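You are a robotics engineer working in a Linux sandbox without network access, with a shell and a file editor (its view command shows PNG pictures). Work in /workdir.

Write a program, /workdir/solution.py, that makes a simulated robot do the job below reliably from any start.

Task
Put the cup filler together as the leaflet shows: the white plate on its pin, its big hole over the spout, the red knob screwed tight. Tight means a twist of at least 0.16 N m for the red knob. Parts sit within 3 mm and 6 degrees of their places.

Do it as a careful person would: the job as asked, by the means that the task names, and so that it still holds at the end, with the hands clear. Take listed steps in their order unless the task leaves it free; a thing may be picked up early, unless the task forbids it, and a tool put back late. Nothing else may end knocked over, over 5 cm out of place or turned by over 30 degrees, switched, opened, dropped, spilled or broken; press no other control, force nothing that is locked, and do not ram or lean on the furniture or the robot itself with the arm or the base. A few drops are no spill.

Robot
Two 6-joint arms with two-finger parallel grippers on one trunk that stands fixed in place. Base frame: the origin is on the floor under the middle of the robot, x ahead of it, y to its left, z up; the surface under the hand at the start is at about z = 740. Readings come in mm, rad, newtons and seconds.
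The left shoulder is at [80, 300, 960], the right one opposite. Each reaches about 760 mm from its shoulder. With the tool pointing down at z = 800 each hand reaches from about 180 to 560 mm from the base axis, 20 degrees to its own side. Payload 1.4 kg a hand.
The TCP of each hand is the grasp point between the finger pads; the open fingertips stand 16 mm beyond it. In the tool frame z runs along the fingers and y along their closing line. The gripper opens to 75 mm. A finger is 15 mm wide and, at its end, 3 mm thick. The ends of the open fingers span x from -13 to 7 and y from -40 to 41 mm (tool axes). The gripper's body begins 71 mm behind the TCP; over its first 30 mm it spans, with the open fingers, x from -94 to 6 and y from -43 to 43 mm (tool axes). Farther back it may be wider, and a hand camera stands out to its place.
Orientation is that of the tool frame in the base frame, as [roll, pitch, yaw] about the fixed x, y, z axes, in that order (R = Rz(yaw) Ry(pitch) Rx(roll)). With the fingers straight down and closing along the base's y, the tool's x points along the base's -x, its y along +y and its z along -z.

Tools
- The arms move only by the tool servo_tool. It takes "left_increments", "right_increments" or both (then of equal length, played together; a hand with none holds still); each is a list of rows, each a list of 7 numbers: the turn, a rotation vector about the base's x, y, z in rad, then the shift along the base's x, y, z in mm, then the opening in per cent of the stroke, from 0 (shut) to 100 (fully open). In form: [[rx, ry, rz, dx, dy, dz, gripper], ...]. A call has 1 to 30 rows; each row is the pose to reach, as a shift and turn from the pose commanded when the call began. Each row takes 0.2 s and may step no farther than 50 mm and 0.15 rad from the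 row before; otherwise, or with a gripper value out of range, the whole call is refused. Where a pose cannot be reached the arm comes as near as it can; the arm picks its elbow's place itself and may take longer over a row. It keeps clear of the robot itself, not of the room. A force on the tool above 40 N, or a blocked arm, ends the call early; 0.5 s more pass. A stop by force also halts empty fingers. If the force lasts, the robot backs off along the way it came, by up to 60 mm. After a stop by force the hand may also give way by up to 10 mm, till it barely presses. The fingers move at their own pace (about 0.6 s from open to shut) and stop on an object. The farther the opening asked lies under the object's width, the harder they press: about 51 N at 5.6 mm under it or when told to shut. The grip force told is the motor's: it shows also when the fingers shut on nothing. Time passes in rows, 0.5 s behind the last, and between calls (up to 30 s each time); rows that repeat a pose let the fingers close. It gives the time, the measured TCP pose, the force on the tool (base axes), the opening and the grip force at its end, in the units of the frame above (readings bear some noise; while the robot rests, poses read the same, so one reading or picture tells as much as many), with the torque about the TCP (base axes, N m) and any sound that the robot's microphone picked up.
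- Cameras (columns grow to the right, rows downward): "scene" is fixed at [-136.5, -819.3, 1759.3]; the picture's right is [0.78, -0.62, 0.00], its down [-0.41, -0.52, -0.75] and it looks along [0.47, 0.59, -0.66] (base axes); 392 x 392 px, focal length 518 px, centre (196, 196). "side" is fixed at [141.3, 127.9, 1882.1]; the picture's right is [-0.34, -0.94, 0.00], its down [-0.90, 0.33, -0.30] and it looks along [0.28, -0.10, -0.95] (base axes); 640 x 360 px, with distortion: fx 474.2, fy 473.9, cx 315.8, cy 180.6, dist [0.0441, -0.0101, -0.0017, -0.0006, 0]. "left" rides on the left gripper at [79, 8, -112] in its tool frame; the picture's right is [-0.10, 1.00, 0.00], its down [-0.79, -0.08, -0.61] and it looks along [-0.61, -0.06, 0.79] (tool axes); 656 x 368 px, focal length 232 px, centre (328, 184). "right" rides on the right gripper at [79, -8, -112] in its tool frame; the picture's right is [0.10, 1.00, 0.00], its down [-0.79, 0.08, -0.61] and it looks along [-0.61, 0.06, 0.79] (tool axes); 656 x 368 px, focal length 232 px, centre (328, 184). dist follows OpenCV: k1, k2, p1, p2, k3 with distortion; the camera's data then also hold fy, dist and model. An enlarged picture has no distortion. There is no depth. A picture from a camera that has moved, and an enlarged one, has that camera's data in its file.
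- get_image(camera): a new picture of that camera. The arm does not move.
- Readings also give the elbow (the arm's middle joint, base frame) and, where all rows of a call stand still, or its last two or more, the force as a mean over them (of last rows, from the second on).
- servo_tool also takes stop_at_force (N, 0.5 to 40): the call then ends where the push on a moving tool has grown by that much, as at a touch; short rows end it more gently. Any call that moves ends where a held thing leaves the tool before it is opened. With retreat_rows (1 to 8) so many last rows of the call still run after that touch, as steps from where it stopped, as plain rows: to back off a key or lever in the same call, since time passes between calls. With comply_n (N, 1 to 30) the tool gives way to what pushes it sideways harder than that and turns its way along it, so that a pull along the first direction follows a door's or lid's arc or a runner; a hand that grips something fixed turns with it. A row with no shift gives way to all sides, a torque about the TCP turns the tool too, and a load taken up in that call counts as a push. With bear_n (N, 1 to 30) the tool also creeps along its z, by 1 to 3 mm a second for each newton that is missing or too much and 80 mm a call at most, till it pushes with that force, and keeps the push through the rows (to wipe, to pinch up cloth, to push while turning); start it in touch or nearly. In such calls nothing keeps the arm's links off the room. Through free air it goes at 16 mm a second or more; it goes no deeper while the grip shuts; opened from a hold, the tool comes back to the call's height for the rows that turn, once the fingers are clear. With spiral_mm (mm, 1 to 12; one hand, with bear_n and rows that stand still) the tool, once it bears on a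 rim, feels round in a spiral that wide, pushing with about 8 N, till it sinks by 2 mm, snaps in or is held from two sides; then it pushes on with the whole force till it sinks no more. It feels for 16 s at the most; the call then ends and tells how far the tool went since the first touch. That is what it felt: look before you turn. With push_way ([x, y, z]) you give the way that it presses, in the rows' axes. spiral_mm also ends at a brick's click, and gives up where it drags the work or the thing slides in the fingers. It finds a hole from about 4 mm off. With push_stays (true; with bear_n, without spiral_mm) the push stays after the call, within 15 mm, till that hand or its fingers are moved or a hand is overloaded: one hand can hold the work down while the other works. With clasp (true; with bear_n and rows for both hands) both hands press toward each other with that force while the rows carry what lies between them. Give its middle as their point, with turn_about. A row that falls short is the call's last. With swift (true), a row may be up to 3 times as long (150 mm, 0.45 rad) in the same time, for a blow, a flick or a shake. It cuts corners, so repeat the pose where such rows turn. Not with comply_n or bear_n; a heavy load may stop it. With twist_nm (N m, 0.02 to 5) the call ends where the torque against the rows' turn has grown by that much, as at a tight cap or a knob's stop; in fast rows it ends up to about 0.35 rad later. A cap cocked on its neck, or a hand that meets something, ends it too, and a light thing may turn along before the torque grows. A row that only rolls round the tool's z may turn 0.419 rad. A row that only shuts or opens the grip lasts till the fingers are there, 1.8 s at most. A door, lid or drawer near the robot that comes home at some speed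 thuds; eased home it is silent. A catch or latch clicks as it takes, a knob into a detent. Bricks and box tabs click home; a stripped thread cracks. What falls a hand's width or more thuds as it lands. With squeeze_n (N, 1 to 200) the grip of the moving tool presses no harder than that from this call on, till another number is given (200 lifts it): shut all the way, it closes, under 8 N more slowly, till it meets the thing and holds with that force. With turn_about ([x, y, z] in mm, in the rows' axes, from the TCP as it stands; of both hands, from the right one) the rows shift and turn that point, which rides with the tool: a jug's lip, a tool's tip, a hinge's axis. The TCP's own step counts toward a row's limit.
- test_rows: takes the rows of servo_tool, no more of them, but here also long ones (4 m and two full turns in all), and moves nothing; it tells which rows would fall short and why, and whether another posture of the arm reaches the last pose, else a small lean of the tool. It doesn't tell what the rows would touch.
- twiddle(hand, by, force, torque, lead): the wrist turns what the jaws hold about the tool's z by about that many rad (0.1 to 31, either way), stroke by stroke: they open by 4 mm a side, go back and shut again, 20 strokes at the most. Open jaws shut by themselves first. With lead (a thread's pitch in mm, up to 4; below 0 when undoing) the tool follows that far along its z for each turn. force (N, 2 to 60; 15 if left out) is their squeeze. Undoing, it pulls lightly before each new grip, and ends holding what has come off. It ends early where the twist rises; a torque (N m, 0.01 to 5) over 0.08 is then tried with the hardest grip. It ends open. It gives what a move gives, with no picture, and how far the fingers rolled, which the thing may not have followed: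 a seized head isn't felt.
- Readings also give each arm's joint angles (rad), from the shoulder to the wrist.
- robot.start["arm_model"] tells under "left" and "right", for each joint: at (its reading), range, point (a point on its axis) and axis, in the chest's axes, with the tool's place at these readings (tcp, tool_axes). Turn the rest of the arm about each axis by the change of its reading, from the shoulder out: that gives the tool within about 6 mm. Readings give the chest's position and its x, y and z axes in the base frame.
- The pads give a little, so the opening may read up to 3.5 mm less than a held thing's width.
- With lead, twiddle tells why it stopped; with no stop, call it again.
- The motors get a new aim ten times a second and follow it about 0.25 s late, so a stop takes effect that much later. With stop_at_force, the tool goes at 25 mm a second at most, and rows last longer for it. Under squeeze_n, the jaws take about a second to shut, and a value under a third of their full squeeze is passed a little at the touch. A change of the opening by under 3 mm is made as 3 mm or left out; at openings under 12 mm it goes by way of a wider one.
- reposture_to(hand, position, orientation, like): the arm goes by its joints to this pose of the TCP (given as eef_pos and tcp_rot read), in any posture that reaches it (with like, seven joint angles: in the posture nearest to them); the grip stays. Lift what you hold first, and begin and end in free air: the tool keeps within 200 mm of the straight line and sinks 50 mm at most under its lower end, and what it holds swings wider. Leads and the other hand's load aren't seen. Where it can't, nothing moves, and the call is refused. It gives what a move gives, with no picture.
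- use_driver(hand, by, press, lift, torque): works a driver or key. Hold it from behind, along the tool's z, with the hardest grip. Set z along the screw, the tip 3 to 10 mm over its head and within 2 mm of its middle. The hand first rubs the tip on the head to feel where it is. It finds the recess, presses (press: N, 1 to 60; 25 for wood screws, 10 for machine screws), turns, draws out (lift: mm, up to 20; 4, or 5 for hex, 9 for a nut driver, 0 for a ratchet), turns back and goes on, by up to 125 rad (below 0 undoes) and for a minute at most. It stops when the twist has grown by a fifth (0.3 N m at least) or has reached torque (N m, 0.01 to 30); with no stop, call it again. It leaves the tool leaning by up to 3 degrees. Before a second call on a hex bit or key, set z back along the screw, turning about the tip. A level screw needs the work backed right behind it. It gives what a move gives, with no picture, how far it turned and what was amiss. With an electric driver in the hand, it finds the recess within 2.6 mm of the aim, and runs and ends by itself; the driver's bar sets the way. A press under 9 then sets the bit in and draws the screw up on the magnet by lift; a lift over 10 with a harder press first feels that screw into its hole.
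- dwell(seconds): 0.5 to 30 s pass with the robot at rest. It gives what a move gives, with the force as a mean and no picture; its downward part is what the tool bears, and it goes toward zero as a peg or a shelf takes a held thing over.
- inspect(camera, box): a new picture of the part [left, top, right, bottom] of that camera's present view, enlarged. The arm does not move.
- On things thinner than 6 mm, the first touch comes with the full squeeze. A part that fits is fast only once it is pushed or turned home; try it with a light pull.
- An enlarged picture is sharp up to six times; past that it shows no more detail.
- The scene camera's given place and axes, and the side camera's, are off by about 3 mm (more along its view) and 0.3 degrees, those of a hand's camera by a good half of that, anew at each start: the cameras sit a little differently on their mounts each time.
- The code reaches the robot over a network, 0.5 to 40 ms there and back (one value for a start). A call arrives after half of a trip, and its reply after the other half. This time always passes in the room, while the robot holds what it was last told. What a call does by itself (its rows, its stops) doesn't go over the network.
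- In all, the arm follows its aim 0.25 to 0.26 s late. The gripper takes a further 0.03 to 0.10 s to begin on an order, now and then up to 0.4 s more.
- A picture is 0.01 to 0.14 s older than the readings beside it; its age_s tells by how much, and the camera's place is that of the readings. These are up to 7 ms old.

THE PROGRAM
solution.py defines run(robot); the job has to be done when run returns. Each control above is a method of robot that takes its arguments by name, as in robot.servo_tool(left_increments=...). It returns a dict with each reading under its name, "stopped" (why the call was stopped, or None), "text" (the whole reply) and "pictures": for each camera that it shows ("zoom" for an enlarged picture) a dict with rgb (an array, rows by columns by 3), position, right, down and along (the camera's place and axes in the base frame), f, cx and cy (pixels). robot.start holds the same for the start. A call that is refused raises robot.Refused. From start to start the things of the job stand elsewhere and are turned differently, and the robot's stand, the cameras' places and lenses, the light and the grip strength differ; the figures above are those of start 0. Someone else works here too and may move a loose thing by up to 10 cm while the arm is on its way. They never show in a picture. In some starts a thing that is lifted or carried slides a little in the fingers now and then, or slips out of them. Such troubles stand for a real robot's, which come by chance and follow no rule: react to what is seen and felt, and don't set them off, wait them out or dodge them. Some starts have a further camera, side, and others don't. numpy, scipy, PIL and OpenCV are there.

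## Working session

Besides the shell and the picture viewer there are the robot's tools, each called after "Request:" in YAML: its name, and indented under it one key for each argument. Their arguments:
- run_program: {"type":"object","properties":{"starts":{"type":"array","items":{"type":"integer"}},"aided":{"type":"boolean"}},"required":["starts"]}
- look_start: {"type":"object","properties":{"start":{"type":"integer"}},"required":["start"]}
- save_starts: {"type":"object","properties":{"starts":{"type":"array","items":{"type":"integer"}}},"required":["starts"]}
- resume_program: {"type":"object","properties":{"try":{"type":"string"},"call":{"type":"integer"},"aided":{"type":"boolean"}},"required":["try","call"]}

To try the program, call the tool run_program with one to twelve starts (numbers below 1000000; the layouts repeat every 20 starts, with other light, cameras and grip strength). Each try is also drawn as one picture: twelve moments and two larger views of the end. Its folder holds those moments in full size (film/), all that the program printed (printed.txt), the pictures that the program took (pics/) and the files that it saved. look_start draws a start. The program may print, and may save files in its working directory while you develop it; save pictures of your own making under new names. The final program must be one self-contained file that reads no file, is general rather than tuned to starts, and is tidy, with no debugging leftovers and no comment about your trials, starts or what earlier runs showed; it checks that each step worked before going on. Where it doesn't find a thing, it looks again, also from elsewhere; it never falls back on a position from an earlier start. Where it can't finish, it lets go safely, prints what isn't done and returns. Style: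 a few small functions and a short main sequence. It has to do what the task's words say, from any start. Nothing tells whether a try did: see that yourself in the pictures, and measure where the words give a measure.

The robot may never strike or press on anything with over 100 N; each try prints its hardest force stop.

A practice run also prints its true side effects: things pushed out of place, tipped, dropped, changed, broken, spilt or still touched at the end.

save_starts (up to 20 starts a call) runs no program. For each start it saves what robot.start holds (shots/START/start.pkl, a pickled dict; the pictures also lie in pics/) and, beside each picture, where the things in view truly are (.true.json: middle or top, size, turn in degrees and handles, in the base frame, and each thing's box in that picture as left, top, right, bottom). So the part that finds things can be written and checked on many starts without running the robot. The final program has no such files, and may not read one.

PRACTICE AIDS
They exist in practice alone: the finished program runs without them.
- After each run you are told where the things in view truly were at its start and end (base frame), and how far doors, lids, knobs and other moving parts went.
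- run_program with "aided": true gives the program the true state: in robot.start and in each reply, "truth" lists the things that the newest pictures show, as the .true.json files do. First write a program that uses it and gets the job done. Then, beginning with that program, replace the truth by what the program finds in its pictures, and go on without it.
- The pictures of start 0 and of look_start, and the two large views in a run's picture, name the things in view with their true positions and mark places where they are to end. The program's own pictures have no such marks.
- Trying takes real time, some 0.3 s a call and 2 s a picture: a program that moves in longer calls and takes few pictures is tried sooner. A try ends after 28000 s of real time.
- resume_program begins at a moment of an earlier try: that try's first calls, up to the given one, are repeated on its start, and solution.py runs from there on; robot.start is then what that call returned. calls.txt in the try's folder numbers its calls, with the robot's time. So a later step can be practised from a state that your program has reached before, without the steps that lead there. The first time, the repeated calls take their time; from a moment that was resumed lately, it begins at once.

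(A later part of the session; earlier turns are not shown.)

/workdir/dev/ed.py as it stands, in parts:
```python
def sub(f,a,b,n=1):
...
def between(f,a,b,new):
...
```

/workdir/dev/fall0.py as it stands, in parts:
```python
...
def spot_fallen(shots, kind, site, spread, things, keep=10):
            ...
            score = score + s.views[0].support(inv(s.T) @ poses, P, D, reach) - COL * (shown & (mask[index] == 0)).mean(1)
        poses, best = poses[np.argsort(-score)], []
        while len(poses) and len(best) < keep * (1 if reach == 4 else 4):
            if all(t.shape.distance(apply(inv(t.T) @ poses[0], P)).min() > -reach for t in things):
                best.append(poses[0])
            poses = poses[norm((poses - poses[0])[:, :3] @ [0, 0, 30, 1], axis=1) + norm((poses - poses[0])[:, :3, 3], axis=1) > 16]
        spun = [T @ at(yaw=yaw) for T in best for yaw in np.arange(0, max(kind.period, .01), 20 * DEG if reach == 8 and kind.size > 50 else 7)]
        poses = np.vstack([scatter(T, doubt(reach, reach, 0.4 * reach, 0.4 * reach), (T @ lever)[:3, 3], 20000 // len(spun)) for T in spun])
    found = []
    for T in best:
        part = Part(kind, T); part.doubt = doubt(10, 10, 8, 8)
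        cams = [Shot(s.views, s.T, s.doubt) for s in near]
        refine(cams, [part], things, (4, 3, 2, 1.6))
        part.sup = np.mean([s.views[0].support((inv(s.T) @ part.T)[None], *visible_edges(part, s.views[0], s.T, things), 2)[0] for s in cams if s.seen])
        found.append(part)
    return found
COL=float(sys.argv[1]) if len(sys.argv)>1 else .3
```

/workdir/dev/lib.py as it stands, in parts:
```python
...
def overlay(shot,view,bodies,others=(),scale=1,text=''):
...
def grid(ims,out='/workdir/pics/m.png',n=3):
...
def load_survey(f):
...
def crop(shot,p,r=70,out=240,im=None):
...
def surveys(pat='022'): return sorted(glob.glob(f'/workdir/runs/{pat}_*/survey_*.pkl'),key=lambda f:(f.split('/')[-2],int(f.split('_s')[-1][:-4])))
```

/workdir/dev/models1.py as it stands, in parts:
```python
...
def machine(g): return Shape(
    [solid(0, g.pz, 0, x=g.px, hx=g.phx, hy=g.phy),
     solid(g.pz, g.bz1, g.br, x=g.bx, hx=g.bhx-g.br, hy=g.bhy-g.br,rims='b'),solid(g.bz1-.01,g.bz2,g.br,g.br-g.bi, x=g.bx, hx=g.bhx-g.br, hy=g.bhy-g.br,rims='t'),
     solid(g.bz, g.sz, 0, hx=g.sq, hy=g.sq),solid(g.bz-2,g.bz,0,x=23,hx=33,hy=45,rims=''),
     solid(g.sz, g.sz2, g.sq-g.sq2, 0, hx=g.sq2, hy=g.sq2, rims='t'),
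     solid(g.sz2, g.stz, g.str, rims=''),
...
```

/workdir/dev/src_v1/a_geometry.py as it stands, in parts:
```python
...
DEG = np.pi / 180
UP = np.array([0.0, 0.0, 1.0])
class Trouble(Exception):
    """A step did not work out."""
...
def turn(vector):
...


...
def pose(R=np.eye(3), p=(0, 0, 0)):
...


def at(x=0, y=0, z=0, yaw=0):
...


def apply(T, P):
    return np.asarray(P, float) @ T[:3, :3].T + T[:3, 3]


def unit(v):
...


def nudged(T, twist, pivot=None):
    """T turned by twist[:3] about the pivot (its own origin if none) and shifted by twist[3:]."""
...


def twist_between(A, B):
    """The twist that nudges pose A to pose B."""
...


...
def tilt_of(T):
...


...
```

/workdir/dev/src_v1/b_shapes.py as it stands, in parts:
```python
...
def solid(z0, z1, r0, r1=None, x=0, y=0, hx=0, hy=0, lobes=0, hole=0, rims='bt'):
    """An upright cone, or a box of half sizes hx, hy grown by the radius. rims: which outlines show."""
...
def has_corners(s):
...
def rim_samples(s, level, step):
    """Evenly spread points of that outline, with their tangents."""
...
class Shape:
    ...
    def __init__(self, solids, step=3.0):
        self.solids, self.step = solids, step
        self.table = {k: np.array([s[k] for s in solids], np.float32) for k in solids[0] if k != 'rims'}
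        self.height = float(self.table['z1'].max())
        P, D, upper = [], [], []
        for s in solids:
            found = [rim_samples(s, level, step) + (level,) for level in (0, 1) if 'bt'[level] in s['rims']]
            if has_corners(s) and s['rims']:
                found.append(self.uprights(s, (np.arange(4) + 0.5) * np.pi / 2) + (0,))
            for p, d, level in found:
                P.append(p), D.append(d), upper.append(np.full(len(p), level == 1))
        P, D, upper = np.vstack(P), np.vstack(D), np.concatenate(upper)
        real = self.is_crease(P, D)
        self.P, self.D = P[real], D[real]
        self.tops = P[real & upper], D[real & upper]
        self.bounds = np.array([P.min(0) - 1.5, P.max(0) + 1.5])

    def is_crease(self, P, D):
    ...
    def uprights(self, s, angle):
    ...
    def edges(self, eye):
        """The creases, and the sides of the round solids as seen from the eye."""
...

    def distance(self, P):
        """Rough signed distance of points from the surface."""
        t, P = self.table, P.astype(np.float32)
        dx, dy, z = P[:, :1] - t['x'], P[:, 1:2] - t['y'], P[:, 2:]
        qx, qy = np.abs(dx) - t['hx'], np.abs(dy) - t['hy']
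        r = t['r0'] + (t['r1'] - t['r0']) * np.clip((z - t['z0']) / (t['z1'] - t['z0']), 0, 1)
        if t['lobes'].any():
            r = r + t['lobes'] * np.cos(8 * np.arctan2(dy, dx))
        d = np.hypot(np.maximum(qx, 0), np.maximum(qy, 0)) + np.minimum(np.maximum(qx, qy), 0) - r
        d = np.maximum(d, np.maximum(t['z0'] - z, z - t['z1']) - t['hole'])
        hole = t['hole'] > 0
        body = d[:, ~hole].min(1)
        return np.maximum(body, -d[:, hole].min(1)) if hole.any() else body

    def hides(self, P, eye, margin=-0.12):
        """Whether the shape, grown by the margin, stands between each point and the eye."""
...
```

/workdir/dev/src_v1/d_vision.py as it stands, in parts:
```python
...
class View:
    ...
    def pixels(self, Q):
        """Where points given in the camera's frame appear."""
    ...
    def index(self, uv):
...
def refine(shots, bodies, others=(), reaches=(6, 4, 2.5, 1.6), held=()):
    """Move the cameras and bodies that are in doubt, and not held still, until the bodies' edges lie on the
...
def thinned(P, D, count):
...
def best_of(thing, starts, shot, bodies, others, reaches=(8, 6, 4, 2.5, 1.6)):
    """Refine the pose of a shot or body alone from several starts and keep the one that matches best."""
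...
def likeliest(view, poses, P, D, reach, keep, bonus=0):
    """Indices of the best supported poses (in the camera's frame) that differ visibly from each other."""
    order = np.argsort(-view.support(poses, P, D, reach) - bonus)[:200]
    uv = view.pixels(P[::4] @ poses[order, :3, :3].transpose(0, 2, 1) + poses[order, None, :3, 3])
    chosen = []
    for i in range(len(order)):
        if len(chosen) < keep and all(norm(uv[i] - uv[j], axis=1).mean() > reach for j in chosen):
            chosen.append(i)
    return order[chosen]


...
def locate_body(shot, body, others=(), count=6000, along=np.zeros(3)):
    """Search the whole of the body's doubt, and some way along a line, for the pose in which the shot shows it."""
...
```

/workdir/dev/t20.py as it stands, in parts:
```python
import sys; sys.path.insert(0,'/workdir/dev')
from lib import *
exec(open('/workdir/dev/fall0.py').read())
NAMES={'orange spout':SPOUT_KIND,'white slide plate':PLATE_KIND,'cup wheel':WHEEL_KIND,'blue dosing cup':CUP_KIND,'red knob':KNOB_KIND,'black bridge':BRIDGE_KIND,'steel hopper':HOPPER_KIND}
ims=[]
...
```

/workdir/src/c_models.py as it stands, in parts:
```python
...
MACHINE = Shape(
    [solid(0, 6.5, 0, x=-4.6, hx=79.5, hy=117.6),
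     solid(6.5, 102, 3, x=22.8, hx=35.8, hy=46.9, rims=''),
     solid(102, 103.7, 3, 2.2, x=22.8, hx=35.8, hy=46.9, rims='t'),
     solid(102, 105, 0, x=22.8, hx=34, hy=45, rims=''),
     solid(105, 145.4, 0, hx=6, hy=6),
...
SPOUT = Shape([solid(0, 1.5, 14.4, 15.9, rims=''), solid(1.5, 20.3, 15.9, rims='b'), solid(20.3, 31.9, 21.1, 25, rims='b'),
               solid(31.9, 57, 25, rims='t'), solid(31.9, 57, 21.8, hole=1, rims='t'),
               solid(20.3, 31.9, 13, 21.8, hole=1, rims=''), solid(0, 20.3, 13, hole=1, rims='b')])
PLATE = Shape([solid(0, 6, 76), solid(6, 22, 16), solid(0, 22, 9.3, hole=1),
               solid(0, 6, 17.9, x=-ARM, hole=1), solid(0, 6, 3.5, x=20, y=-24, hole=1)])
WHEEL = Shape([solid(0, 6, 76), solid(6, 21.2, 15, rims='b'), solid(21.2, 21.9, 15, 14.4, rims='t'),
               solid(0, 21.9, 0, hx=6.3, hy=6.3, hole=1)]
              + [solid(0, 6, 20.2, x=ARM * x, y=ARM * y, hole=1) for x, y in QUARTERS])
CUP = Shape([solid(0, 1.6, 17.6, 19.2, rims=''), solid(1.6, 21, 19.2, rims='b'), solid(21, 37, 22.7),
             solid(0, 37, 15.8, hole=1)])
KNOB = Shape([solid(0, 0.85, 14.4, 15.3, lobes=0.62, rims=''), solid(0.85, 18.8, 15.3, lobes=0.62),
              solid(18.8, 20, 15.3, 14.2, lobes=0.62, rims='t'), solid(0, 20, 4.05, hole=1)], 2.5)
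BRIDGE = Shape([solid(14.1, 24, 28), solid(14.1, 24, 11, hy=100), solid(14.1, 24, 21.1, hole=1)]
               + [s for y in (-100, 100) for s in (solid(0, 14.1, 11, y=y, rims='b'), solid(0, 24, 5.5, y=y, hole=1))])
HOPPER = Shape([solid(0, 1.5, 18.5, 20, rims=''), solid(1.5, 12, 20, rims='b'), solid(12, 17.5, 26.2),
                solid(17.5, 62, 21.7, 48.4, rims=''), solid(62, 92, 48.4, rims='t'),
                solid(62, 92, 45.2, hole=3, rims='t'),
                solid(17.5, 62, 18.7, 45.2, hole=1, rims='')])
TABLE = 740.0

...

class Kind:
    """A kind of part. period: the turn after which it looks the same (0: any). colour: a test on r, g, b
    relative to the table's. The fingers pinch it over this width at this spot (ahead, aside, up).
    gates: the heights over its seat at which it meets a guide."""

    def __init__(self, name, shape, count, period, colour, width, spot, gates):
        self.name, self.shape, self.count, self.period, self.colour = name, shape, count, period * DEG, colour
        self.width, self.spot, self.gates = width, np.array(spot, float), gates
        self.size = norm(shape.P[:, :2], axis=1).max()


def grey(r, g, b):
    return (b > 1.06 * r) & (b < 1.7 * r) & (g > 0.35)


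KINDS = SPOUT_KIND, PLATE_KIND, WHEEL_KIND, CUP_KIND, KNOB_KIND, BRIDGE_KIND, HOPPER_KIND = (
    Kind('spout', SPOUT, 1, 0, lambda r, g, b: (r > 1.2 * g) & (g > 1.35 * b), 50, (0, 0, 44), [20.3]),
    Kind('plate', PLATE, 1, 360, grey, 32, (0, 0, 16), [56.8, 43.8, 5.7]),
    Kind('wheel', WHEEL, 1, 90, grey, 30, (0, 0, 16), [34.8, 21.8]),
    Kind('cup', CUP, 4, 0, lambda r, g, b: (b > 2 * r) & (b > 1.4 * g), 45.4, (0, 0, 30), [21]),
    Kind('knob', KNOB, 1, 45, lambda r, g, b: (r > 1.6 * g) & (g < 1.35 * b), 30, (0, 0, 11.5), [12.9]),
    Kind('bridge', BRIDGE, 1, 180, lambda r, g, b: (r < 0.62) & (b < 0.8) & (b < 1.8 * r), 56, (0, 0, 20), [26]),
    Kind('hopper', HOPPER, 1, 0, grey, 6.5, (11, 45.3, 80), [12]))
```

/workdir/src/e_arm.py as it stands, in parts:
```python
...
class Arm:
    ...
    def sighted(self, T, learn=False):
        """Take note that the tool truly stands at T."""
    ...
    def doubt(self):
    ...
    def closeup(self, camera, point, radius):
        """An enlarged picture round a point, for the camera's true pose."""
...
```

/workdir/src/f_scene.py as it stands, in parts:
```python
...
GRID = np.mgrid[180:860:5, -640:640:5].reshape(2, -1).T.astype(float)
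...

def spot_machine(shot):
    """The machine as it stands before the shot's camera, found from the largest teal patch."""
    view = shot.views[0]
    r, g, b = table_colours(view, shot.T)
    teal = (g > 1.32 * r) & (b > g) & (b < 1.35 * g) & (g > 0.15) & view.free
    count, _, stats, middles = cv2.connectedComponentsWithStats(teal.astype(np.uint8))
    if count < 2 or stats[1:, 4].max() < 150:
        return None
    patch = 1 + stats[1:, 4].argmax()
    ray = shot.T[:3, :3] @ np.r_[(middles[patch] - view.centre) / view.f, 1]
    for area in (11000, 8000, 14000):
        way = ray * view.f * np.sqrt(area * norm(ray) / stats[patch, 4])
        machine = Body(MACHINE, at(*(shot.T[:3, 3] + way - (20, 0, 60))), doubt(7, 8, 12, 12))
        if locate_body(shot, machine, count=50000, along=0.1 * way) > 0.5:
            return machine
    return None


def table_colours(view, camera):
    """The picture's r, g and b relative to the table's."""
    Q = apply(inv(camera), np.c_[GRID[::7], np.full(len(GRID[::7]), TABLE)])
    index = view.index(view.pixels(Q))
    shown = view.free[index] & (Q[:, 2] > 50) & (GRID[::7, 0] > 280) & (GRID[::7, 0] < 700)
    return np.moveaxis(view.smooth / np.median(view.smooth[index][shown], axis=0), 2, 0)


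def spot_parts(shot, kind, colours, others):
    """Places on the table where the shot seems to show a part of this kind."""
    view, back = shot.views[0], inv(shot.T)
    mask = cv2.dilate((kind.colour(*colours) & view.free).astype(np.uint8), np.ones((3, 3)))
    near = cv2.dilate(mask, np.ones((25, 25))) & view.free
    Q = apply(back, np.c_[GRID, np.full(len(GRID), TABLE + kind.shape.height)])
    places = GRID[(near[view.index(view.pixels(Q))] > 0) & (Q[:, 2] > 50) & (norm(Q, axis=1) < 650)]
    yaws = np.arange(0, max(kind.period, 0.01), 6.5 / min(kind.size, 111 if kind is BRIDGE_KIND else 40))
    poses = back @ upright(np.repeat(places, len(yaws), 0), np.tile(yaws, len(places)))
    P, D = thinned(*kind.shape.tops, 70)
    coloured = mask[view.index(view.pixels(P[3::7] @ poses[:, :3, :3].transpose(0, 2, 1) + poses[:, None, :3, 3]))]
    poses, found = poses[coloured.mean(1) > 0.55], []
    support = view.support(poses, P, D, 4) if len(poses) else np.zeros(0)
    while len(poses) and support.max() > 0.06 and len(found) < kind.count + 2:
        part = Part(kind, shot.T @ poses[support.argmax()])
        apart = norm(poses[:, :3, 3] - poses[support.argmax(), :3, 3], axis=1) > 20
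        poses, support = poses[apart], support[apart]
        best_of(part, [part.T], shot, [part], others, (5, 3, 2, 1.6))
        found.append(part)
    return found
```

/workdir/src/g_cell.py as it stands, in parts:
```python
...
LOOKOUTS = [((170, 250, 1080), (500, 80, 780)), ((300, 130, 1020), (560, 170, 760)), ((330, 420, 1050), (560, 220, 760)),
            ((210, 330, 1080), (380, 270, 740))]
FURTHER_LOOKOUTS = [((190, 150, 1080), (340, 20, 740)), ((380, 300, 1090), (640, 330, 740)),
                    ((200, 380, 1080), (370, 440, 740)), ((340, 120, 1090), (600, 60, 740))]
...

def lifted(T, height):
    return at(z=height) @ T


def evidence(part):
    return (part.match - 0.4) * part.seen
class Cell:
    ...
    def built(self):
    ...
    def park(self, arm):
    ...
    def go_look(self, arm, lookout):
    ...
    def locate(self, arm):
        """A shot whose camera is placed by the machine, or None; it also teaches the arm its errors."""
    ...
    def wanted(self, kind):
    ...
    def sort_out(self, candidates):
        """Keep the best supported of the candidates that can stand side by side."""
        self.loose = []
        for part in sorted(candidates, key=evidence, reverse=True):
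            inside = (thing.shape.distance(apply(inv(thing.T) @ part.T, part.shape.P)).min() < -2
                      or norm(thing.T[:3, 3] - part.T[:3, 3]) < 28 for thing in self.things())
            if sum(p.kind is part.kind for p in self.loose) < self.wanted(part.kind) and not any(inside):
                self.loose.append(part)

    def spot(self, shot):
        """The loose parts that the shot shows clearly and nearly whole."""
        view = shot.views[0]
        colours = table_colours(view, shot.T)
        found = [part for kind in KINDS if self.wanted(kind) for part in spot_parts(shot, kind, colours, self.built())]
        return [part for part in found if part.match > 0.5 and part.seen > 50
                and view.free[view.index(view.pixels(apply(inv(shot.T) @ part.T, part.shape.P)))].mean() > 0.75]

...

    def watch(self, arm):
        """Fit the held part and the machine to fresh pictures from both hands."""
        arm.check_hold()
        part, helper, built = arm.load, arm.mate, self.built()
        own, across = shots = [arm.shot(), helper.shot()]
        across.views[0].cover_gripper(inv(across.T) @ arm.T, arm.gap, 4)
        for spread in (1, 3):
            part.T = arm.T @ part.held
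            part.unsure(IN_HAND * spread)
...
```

```bash
cd /workdir && cp -r src dev/src_v2 && python3 - <<'E'
import sys; sys.path.insert(0,'dev')
from ed import *
# shapes
sub('src/b_shapes.py','''        P, D, upper = [], [], []
        for s in solids:
            found = [rim_samples(s, level, step) + (level,) for level in (0, 1) if 'bt'[level] in s['rims']]
            if has_corners(s) and s['rims']:
                found.append(self.uprights(s, (np.arange(4) + 0.5) * np.pi / 2) + (0,))
            for p, d, level in found:
                P.append(p), D.append(d), upper.append(np.full(len(p), level == 1))
        P, D, upper = np.vstack(P), np.vstack(D), np.concatenate(upper)
        real = self.is_crease(P, D)
        self.P, self.D = P[real], D[real]
        self.tops = P[real & upper], D[real & upper]
''','''        found = []
        for s in solids:
            found += [rim_samples(s, level, step) for level in (0, 1) if 'bt'[level] in s['rims']]
            if has_corners(s) and s['rims']:
                found.append(self.uprights(s, (np.arange(4) + 0.5) * np.pi / 2))
        P, D = map(np.vstack, zip(*found))
        real = self.is_crease(P, D)
        self.P, self.D = P[real], D[real]
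''')
sub('src/b_shapes.py','''    def distance(self, P):''','''    def resting(self, tilt, spin=0):
        """Its pose, tilted so, with its lowest point at height 0 and its middle over the origin."""
        T = pose(turn([0, tilt, 0])) @ at(z=-self.height / 2, yaw=spin)
        return lifted(T, -apply(T, self.P)[:, 2].min())

    def tops(self, T):
        """The creases that face upward at the pose T."""
        shown = ~self.hides(self.P, 5000 * T[2, :3], 0.3)
        return self.P[shown], self.D[shown]

    def distance(self, P):''')
sub('src/g_cell.py','''def lifted(T, height):
    return at(z=height) @ T


''','')
sub('src/a_geometry.py','''def apply(T, P):''','''def lifted(T, height):
    return at(z=height) @ T


def apply(T, P):''')
sub('src/c_models.py',"solid(17.5, 62, 18.7, 45.2, hole=1, rims='')])","solid(17.5, 62, 18.7, 45.2, hole=1, rims=''), solid(0, 17.5, 17, hole=1, rims='b')])")
between('src/c_models.py','class Kind:',None,'''class Kind:
    """A kind of part. period: the turn after which it looks the same (0: any). colour: a test on r, g, b
    relative to the table's. holds: over which width, and at which spot (ahead, aside, up), the fingers can
    pinch it. gates: the heights over its seat at which it meets a guide. tilts: how it may lie after a fall."""

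    def __init__(self, name, shape, count, period, colour, holds, gates, tilts):
        self.name, self.shape, self.count, self.period, self.colour = name, shape, count, period * DEG, colour
        self.holds, self.gates, self.size = holds, gates, norm(shape.P[:, :2], axis=1).max()
        spins = np.arange(0, max(period, 1), 45) * DEG
        self.fallen = [shape.resting(tilt * DEG, spin) for tilt in tilts for spin in spins]


def orange(r, g, b):
    return (r > 1.2 * g) & (g > 1.35 * b)


def grey(r, g, b):
    return (b > 1.06 * r) & (b < 1.7 * r) & (g > 0.35)


def blue(r, g, b):
    return (b > 2 * r) & (b > 1.4 * g)


def red(r, g, b):
    return (r > 1.6 * g) & (g < 1.35 * b)


def black(r, g, b):
    return (r < 0.62) & (b < 0.8) & (b < 1.8 * r)


def teal(r, g, b):
    return (g > 1.32 * r) & (b > g) & (b < 1.35 * g) & (g > 0.15)


KINDS = SPOUT_KIND, PLATE_KIND, WHEEL_KIND, CUP_KIND, KNOB_KIND, BRIDGE_KIND, HOPPER_KIND = (
    Kind('spout', SPOUT, 1, 0, orange, [(50, (0, 0, 44))], [20.3], [73, 180]),
    Kind('plate', PLATE, 1, 360, grey, [(32, (0, 0, 16))], [56.8, 43.8, 5.7], [14]),
    Kind('wheel', WHEEL, 1, 90, grey, [(30, (0, 0, 16))], [34.8, 21.8], [14]),
    Kind('cup', CUP, 4, 0, blue, [(45.4, (0, 0, 30))], [21], [79, 180]),
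    Kind('knob', KNOB, 1, 45, red, [(30, (0, 0, 11.5))], [12.9], [90]),
    Kind('bridge', BRIDGE, 1, 180, black, [(56, (0, 0, 20))], [26], [10]),
    Kind('hopper', HOPPER, 1, 0, grey, [(6.5, (11, 45.3, 80)), (6.5, (11, -45.3, 80)), (52.4, (0, 0, 14))], [12],
         [66, 180]))
''')
sub('src/c_models.py','TABLE = 740.0','TABLE, BASE = 740.0, 6.5')
sub('src/f_scene.py','''    r, g, b = table_colours(view, shot.T)
    teal = (g > 1.32 * r) & (b > g) & (b < 1.35 * g) & (g > 0.15) & view.free
    count, _, stats, middles = cv2.connectedComponentsWithStats(teal.astype(np.uint8))
''','''    mask = teal(*table_colours(view, shot.T)) & view.free
    count, _, stats, middles = cv2.connectedComponentsWithStats(mask.astype(np.uint8))
''')
between('src/f_scene.py','GRID =','def spot_machine','''GRID = np.mgrid[180:860:5, -640:640:5, TABLE:TABLE + 1].reshape(3, -1).T
STANDING, LYING = doubt(0.05, 10, 8, 0.1), doubt(5, 10, 8, 1.5)


class Part(Body):
    """A part. While it is in the fingers: held is its pose in the tool frame and width the gap that it fills."""

    def __init__(self, kind, T):
        super().__init__(kind.shape, T)
        self.kind, self.held, self.width, self.source = kind, None, None, None
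        self.unsure(self.play())

    def stands(self):
        return tilt_of(self.T) < 4 * DEG

    def play(self):
        return STANDING if self.stands() else LYING

    def unsure(self, doubt):
        round_in_plan = not self.kind.period and abs(self.T[2, 2]) > 0.95
        self.doubt = doubt * (1, 1, 1e-3 if round_in_plan else 1, 1, 1, 1)


def floor(machine):
    """Points spread over the table and the machine's base."""
    return GRID + np.outer(MACHINE.distance(apply(inv(machine.T), GRID + UP)) < 0, BASE * UP)


''')
sub('src/f_scene.py',"np.c_[GRID[::7], np.full(len(GRID[::7]), TABLE)]","GRID[::7]")
between('src/f_scene.py','def spot_parts',None,'''def spot_parts(shot, kind, rest, places, others):
    """Parts of this kind that the shot seems to show, resting in this way at some of the places."""
    view, back = shot.views[0], inv(shot.T)
    mask = cv2.dilate((kind.colour(*table_colours(view, shot.T)) & view.free).astype(np.uint8), np.ones((3, 3)))
    near = cv2.dilate(mask, np.ones((25, 25))) & view.free
    P, D = thinned(*kind.shape.tops(rest), 70)
    Q = apply(back, places + apply(rest, P)[:, 2].max() * UP)
    places = places[(near[view.index(view.pixels(Q))] > 0) & (Q[:, 2] > 50) & (norm(Q, axis=1) < 650)]
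    period = kind.period if abs(rest[2, 2]) > 0.999 else 2 * np.pi
    yaws = np.arange(0, max(period, 0.01), 6.5 / min(kind.size, 111 if kind is BRIDGE_KIND else 40))
    poses = np.tile([at(yaw=yaw) @ rest for yaw in yaws], (len(places), 1, 1))
    poses[:, :3, 3] += np.repeat(places, len(yaws), 0)
    poses = back @ poses
    coloured = mask[view.index(view.pixels(P[3::7] @ poses[:, :3, :3].transpose(0, 2, 1) + poses[:, None, :3, 3]))]
    poses, found = poses[coloured.mean(1) > 0.55], []
    support = view.support(poses, P, D, 4) if len(poses) else np.zeros(0)
    while len(poses) and support.max() > 0.06 and len(found) < kind.count + 2:
        part = Part(kind, shot.T @ poses[support.argmax()])
        apart = norm(poses[:, :3, 3] - poses[support.argmax(), :3, 3], axis=1) > 20
        poses, support = poses[apart], support[apart]
        best_of(part, [part.T], shot, [part], others, (5, 3, 2, 1.6))
        found.append(part)
    return found
''')
between('src/g_cell.py','    def spot(self, shot):','    def watch(','''    def spot(self, shot, lost):
        """The loose parts that the shot shows clearly and nearly whole. Those of the lost kind may have fallen."""
        view, places = shot.views[0], floor(self.machine)
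        ways = [(kind, np.eye(4)) for kind in KINDS if self.wanted(kind)]
        ways += [(lost, rest) for rest in lost.fallen] if lost else []
        found = [part for kind, rest in ways for part in spot_parts(shot, kind, rest, places, self.built())]
        return [part for part in found if part.match > 0.5 and part.seen > 50
                and view.free[view.index(view.pixels(apply(inv(shot.T) @ part.T, part.shape.P)))].mean() > 0.75]

    def survey(self, lost=None):
        """Look over the table from several places until all loose parts are found."""
        candidates = []
        for count, lookout in enumerate(LOOKOUTS + FURTHER_LOOKOUTS, 1):
            for arm in self.arms:
                self.go_look(arm, lookout)
                shot = self.locate(arm)
                candidates += self.spot(shot, lost) if shot else []
                self.park(arm)
            self.sort_out(candidates)
            if count >= len(LOOKOUTS) and len(self.loose) == sum(map(self.wanted, KINDS)):
                break
        if not all(arm.sightings for arm in self.arms):
            raise Trouble('the machine was not found')

    def relook(self, arm, part):
        """Fit a loose part afresh from the hand that is about to take it. Returns whether it is still there."""
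        shot, before, things, play = arm.shot(), part.T, self.things(part), part.play()
        part.unsure(play + doubt(1, 0, 0, 3))
        locate_body(shot, part, things, 15000)
        level = nudged(before, twist_between(before, part.T) * (0, 0, 1, 1, 1, 0))
        shot.T, part.T = level @ inv(part.T) @ shot.T, level
        shot.anchor = arm.T @ arm.mount
        part.unsure(3 * play)
        refine([shot], [part], things, (4, 2.5, 1.6))
        shot.views.append(arm.closeup(shot.T, part.pivot, 0.6 * part.kind.size + 25))
        refine([shot], [part], things, (4, 2.5, 1.6))
        if part.match < 0.42:
            part.T = before
            return False
        arm.sighted(shot.T @ inv(arm.mount))
        return True

''')
E
cat > dev/t21.py <<'E'
import sys; sys.path.insert(0,'/workdir/dev')
from lib import *
NAMES={'orange spout':SPOUT_KIND,'white slide plate':PLATE_KIND,'cup wheel':WHEEL_KIND,'blue dosing cup':CUP_KIND,'red knob':KNOB_KIND,'black bridge':BRIDGE_KIND,'steel hopper':HOPPER_KIND}
part,n=int(sys.argv[1]),int(sys.argv[2])
for f in surveys(sys.argv[3] if len(sys.argv)>3 else '022')[part::n]:
    d,shots,cell=load_survey(f); lost=next(k for k in KINDS if cell.wanted(k)); t0=time.time()
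    cands=[p for s in shots for p in cell.spot(s,lost)]; cell.sort_out(cands); out=[]
    off=cell.machine.T[:3,3]-(530,40,740)
    for t in d['truth']:
        if t['name'] not in NAMES: continue
        c=np.array(t['centre'])+off; kind=NAMES[t['name']]
        if c[2]<700 or any(p.kind is kind and norm(p.pivot-c)<10 for p in cell.mounted): continue
        p=min((p for p in cell.loose if p.kind is kind),key=lambda p:norm(p.pivot-c),default=None)
        if p is None: out.append(f"{kind.name} t{t['tilt']} MISSING"); continue
        bad=norm(p.pivot-c)>35 or abs(tilt_of(p.T)/DEG-t['tilt'])>12
        if bad or t['tilt'] or kind is lost and kind.count==1:
            rival=max((q for q in cands if q.kind is kind and (abs(tilt_of(q.T)-tilt_of(p.T))>.3 or q.T[:3,2]@p.T[:3,2]<.8 ) and norm(q.pivot-p.pivot)<40),key=evidence,default=None)
            out.append(f"{'BAD ' if bad else ''}{kind.name} t{t['tilt']}: d{norm(p.pivot-c):.0f} t{tilt_of(p.T)/DEG:.0f} m{p.match:.2f} e{evidence(p):.0f}"+(f" rival t{tilt_of(rival.T)/DEG:.0f} m{rival.match:.2f} e{evidence(rival):.0f}" if rival else ''))
    print(f[18:].replace('survey_',''),lost.name,f'{time.time()-t0:.0f}s',' | '.join(out),flush=True)
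E
export OMP_NUM_THREADS=1 OPENBLAS_NUM_THREADS=1; python3 dev/t21.py 0 2 > /tmp/o1 2>&1 & python3 dev/t21.py 1 2 > /tmp/o2 2>&1; wait; sort /tmp/o1 /tmp/o2
```

```text
start103/s132.pkl plate 88s BAD plate t180: d439 t8 m0.57 e45
start120/s88.pkl spout 18s spout t73: d7 t74 m0.83 e76
start121/s720.pkl bridge 12s BAD bridge t180: d7 t27 m0.58 e52 rival t5 m0.62 e48
start122/s509.pkl knob 3s knob t0: d2 t0 m0.86 e57 rival t87 m0.61 e27
start124/s220.pkl wheel 12s wheel t0: d11 t0 m0.88 e213
start124/s351.pkl cup 4s 
start124/s514.pkl cup 4s 
start124/s634.pkl cup 3s cup t79: d7 t80 m0.82 e58 rival t82 m0.60 e28
start124/s705.pkl cup 4s cup t79: d7 t79 m0.81 e57 rival t81 m0.59 e26
start125/s520.pkl knob 2s knob t0: d3 t0 m0.84 e57 rival t76 m0.66 e32
start125/s730.pkl bridge 10s bridge t0: d21 t1 m0.80 e116
start126/s748.pkl hopper 5s BAD hopper t66: d155 t67 m0.62 e54
start127/s149.pkl plate 45s plate t0: d4 t0 m0.83 e117
start127/s299.pkl wheel 12s wheel t0: d4 t0 m0.93 e235
start127/s437.pkl cup 7s cup t80: d2 t80 m0.82 e58 rival t85 m0.60 e24
start127/s557.pkl cup 7s cup t79: d1 t79 m0.84 e56 rival t179 m0.56 e22
start127/s64.pkl spout 10s spout t0: d4 t0 m0.77 e61 rival t70 m0.63 e35
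start127/s665.pkl cup 7s cup t79: d1 t79 m0.83 e55 rival t175 m0.53 e17
start128/s88.pkl spout 18s spout t73: d5 t73 m0.82 e73
start129/s108.pkl plate 44s plate t0: d4 t0 m0.75 e97
start129/s243.pkl wheel 13s wheel t0: d2 t0 m0.92 e229
start129/s334.pkl cup 4s cup t180: d3 t179 m0.80 e59 rival t72 m0.59 e24
start129/s448.pkl cup 7s cup t180: d7 t179 m0.79 e57 rival t79 m0.58 e23
start129/s575.pkl cup 7s cup t180: d2 t178 m0.77 e57 rival t80 m0.56 e21
start132/s201.pkl wheel 23s BAD wheel t63: d268 t16 m0.52 e36
start133/s367.pkl cup 4s 
start133/s506.pkl cup 8s cup t79: d2 t79 m0.84 e61 rival t90 m0.50 e13
start133/s622.pkl cup 8s cup t79: d1 t78 m0.85 e63 rival t78 m0.51 e17
```

```bash
cd /workdir && cat > /tmp/a.py <<'E'
import sys; sys.path.insert(0,'/workdir/dev')
from lib import *
d,shots,cell=load_survey('runs/022_start126/survey_s748.pkl'); c=np.array([665,-94,778.]); ims=[]
for i,s in enumerate(shots):
    found=[p for r in [np.eye(4)]+HOPPER_KIND.fallen for p in spot_parts(s,HOPPER_KIND,r,floor(cell.machine),cell.built())]
    v=s.views[0]
    print(i,[f'{(p.pivot-c).round()} t{tilt_of(p.T)/DEG:.0f} m{p.match:.2f}/{p.seen} f{v.free[v.index(v.pixels(apply(inv(s.T) @ p.T, p.shape.P)))].mean():.2f}' for p in found if p.match>.45 or norm(p.pivot-c)<40])
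    near=sorted(found,key=lambda p:norm(p.pivot-c))[:1]
    ims.append(crop(s,c,130,400,overlay(s,v,near,cell.built(),2)))
grid(ims,n=4)
E
python3 /tmp/a.py
```

```text
0 ['[ -1. 123.   8.] t0 m0.58/62 f1.00', '[-107.   71.   15.] t0 m0.83/18 f1.00', '[-96.  63.   6.] t66 m0.89/16 f1.00', '[-25.   9.  -0.] t66 m0.00/0 f1.00', '[-5. -1.  8.] t180 m0.00/0 f1.00', '[ 67. 147.   8.] t180 m0.59/68 f0.81', '[ 51. 152.   8.] t176 m0.49/49 f0.83']
1 ['[  3. 148.   8.] t0 m0.46/71 f1.00', '[ -1. 143.   8.] t0 m0.45/85 f1.00', '[-203.  -58.   -0.] t64 m0.52/290 f1.00', '[ -1. 171.   8.] t178 m0.92/8 f1.00', '[-86. 125.  15.] t178 m0.76/1 f1.00', '[-133.  128.   15.] t177 m0.47/43 f0.88']
2 ['[ 82. 195.   8.] t0 m0.47/87 f0.82', '[112. 352.  -1.] t66 m0.56/123 f0.80', '[ 96. 340.   0.] t63 m0.54/147 f0.80', '[111. 182.   8.] t177 m0.56/32 f0.67', '[ 86. 186.   7.] t172 m0.53/23 f0.71', '[141. 187.   8.] t176 m0.53/89 f0.78']
3 ['[ 85. 218.   8.] t0 m0.59/28 f1.00', '[  45. -499.   -0.] t68 m0.52/290 f1.00', '[-34. 134.  -0.] t67 m0.64/15 f1.00', '[  28. -482.    0.] t68 m0.48/288 f1.00', '[ 71. 224.   8.] t177 m0.46/15 f1.00', '[125. 141.   8.] t177 m0.57/43 f0.87', '[100. 239.   8.] t180 m0.75/4 f1.00']
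4 ['[-39.  92.   8.] t0 m0.55/27 f0.78', '[-279.  218.   -0.] t69 m0.51/290 f1.00', '[-278.  192.   -0.] t69 m0.51/288 f1.00', '[120.  99.  -0.] t67 m0.62/241 f1.00', '[167. 187.   8.] t176 m0.59/132 f0.58']
5 ['[-279.   36.   -0.] t68 m0.51/290 f1.00', '[-279.   18.   -0.] t68 m0.50/292 f1.00']
6 ['[-201.  314.   -0.] t62 m0.50/292 f1.00']
7 []
```

View /workdir/pics/m.png

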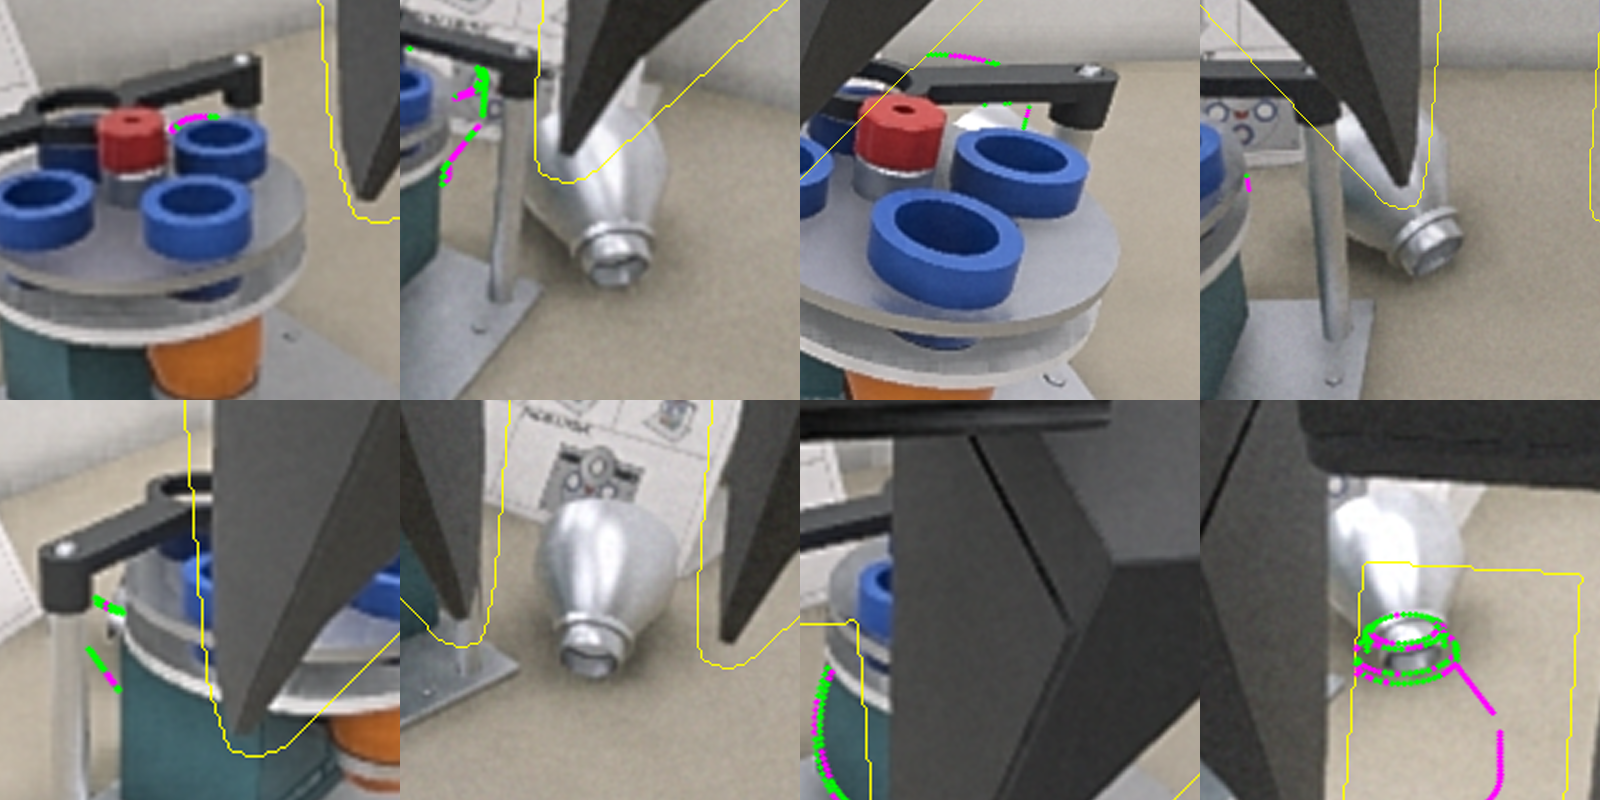

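```bash
cd /workdir && python3 - <<'E'
import sys; sys.path.insert(0,'dev')
from ed import *
between('src/b_shapes.py','    def resting(','    def distance(','''    def resting(self, tilt):
        """Its pose, tilted so, with its lowest point at height 0 and its middle over the origin."""
        T = pose(turn([0, tilt, 0])) @ at(z=-self.height / 2)
        return lifted(T, -apply(T, self.P)[:, 2].min())

''')
sub('src/c_models.py','''        spins = np.arange(0, max(period, 1), 45) * DEG
        self.fallen = [shape.resting(tilt * DEG, spin) for tilt in tilts for spin in spins]
''','''        self.fallen = [shape.resting(tilt * DEG) for tilt in tilts]
''')
sub('src/c_models.py',', [14]),',', []),',2)
sub('src/c_models.py',', [10]),',', []),')
between('src/f_scene.py','def spot_parts',None,'''def spot_parts(shot, kind, rest, places, others):
    """Parts of this kind that the shot seems to show, resting in this way at some of the places."""
    view, back = shot.views[0], inv(shot.T)
    mask = cv2.dilate((kind.colour(*table_colours(view, shot.T)) & view.free).astype(np.uint8), np.ones((3, 3)))
    near = cv2.dilate(mask, np.ones((25, 25))) & view.free
    Q = apply(back, places + kind.shape.height / 2 * UP)
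    places = places[(near[view.index(view.pixels(Q))] > 0) & (Q[:, 2] > 50) & (norm(Q, axis=1) < 650)]
    frames = back @ facing(places, shot.T[:3, 3])
    period = kind.period if abs(rest[2, 2]) > 0.999 else 2 * np.pi
    poses, support, found = [], [], []
    for yaw in np.arange(0, max(period, 0.01), 6.5 / min(kind.size, 111 if kind is BRIDGE_KIND else 40)):
        T = at(yaw=yaw) @ rest
        eye = apply(inv(T), (-300, 0, 280))
        P, D = kind.shape.edges(eye)
        shown = ~kind.shape.hides(P, eye)
        P, D = thinned(P[shown], D[shown], 80)
        T = frames @ T
        T = T[mask[view.index(view.pixels(placed(T, P[3::7])))].mean(1) > 0.55]
        poses.append(T), support.append(view.support(T, P, D, 4))
    poses, support = np.concatenate(poses), np.concatenate(support)
    while len(poses) and support.max() > 0.06 and len(found) < kind.count + 2:
        part = Part(kind, shot.T @ poses[support.argmax()])
        apart = norm(poses[:, :3, 3] - poses[support.argmax(), :3, 3], axis=1) > 20
        poses, support = poses[apart], support[apart]
        best_of(part, [part.T], shot, [part], others, (5, 3, 2, 1.6))
        found.append(part)
    return found
''')
sub('src/f_scene.py','def spot_machine','''def facing(places, eye):
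    """Upright frames at the places whose x axes point away from the eye."""
    T = np.tile(np.eye(4), (len(places), 1, 1))
    ahead = unit((places - eye) * (1, 1, 0))
    T[:, :3, 0], T[:, :3, 1], T[:, :3, 3] = ahead, np.cross(UP, ahead), places
    return T


def spot_machine''')
sub('src/a_geometry.py','''def apply(T, P):
    return np.asarray(P, float) @ T[:3, :3].T + T[:3, 3]
''','''def apply(T, P):
    return np.asarray(P, float) @ T[:3, :3].T + T[:3, 3]


def placed(poses, P):
    """The points as each of many poses places them."""
    return P @ poses[:, :3, :3].transpose(0, 2, 1) + poses[:, None, :3, 3]
''')
sub('src/d_vision.py',"view.pixels(P[::4] @ poses[order, :3, :3].transpose(0, 2, 1) + poses[order, None, :3, 3])","view.pixels(placed(poses[order], P[::4]))")
sub('src/g_cell.py',".min() < -2\n",".min() < -3.5\n")
E
export OMP_NUM_THREADS=1 OPENBLAS_NUM_THREADS=1; python3 dev/t21.py 0 2 > /tmp/o1 2>&1 & python3 dev/t21.py 1 2 > /tmp/o2 2>&1; wait; sort /tmp/o1 /tmp/o2; python3 /tmp/a.py
```

```text
start103/s132.pkl plate 19s plate t180 MISSING
start120/s88.pkl spout 20s spout t73: d7 t74 m0.83 e75 rival t168 m0.53 e20
start121/s720.pkl bridge 3s BAD bridge t180: d8 t0 m0.54 e41
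start122/s509.pkl knob 4s knob t0: d2 t0 m0.86 e58 rival t81 m0.72 e43
start124/s220.pkl wheel 5s wheel t0: d11 t0 m0.88 e212
start124/s351.pkl cup 4s 
start124/s514.pkl cup 5s 
start124/s634.pkl cup 5s cup t79: d7 t80 m0.81 e57 rival t86 m0.57 e23
start124/s705.pkl cup 5s cup t79: d7 t80 m0.79 e54 rival t80 m0.59 e26
start125/s520.pkl knob 3s knob t0: d3 t0 m0.85 e55 rival t76 m0.66 e32
start125/s730.pkl bridge 3s bridge t0: d20 t0 m0.78 e112
start126/s748.pkl hopper 5s hopper t66: d5 t64 m0.74 e62
start127/s149.pkl plate 10s plate t0: d4 t0 m0.83 e117
start127/s299.pkl wheel 5s wheel t0: d4 t0 m0.93 e235
start127/s437.pkl cup 9s cup t80: d2 t80 m0.82 e58 rival t78 m0.51 e13
start127/s557.pkl cup 9s cup t79: d1 t79 m0.84 e56 rival t179 m0.56 e22
start127/s64.pkl spout 11s spout t0: d4 t0 m0.77 e60 rival t67 m0.64 e38
start127/s665.pkl cup 9s cup t79: d1 t79 m0.83 e55 rival t176 m0.54 e17
start128/s88.pkl spout 22s spout t73: d5 t73 m0.82 e73
start129/s108.pkl plate 11s plate t0: d4 t0 m0.75 e97
start129/s243.pkl wheel 5s wheel t0: d2 t0 m0.92 e229
start129/s334.pkl cup 6s cup t180: d3 t179 m0.80 e59 rival t81 m0.59 e26
start129/s448.pkl cup 9s cup t180: d7 t179 m0.79 e57 rival t76 m0.61 e26
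start129/s575.pkl cup 10s cup t180: d3 t178 m0.77 e56 rival t81 m0.60 e26
start132/s201.pkl wheel 9s wheel t63 MISSING
start133/s367.pkl cup 5s BAD hopper t0: d316 t0 m0.55 e10
start133/s506.pkl cup 9s cup t79: d2 t79 m0.84 e61
start133/s622.pkl cup 9s cup t79: d2 t79 m0.85 e62 | BAD hopper t0: d322 t0 m0.57 e13
0 ['[-24.  21.   8.] t0 m0.02/11 f1.00', '[ -1. 122.   8.] t0 m0.56/56 f1.00', '[-43.  35.   8.] t0 m0.92/1 f1.00', '[-25.  14.  -0.] t66 m0.97/2 f1.00', '[-45.  -6.  -0.] t66 m0.96/2 f1.00']
1 ['[-140.  162.   14.] t0 m0.53/38 f0.88', '[50.  7.  1.] t63 m0.48/142 f0.74', '[-4. -1.  1.] t64 m0.74/183 f0.83', '[ -8. -11.   0.] t71 m0.46/140 f0.89', '[-41. 151.   8.] t178 m0.99/6 f1.00']
2 ['[ 82. 195.   8.] t0 m0.52/89 f0.82', '[111. 368.  -0.] t68 m0.55/125 f0.58', '[109. 376.  -1.] t68 m0.54/148 f0.44', '[114. 341.   0.] t66 m0.61/153 f0.82', '[129. 363.   8.] t176 m0.49/151 f0.69', '[143. 369.   8.] t175 m0.49/148 f0.67']
3 ['[115. 115.   8.] t0 m0.49/88 f0.72', '[-100.  207.   14.] t0 m0.74/2 f1.00', '[ 65. 170.  -0.] t65 m0.50/23 f1.00', '[ 91. 195.   8.] t177 m0.58/14 f1.00', '[142. 226.   8.] t175 m0.51/59 f1.00', '[ 49. 334.   8.] t177 m0.51/37 f1.00']
4 ['[-142.   71.   15.] t0 m0.83/12 f0.64', '[104. 206.   8.] t0 m0.48/239 f0.84', '[120. 201.  -2.] t65 m0.65/119 f0.63', '[147. 182.   9.] t173 m0.47/166 f0.76']
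5 ['[-141.  197.   14.] t0 m0.76/7 f0.82', '[-15. -24.   8.] t0 m0.31/312 f1.00', '[-134.  224.   15.] t0 m1.00/3 f0.80', '[ 0.  3. -1.] t61 m0.61/235 f1.00', '[51. 27.  0.] t68 m0.48/310 f1.00', '[-6. 12.  7.] t174 m0.33/233 f1.00', '[80. 74.  8.] t167 m0.54/238 f1.00']
6 []
7 ['[-11.   4.  -0.] t70 m0.53/154 f0.60', '[37. 16. -0.] t59 m0.48/151 f0.50']
```

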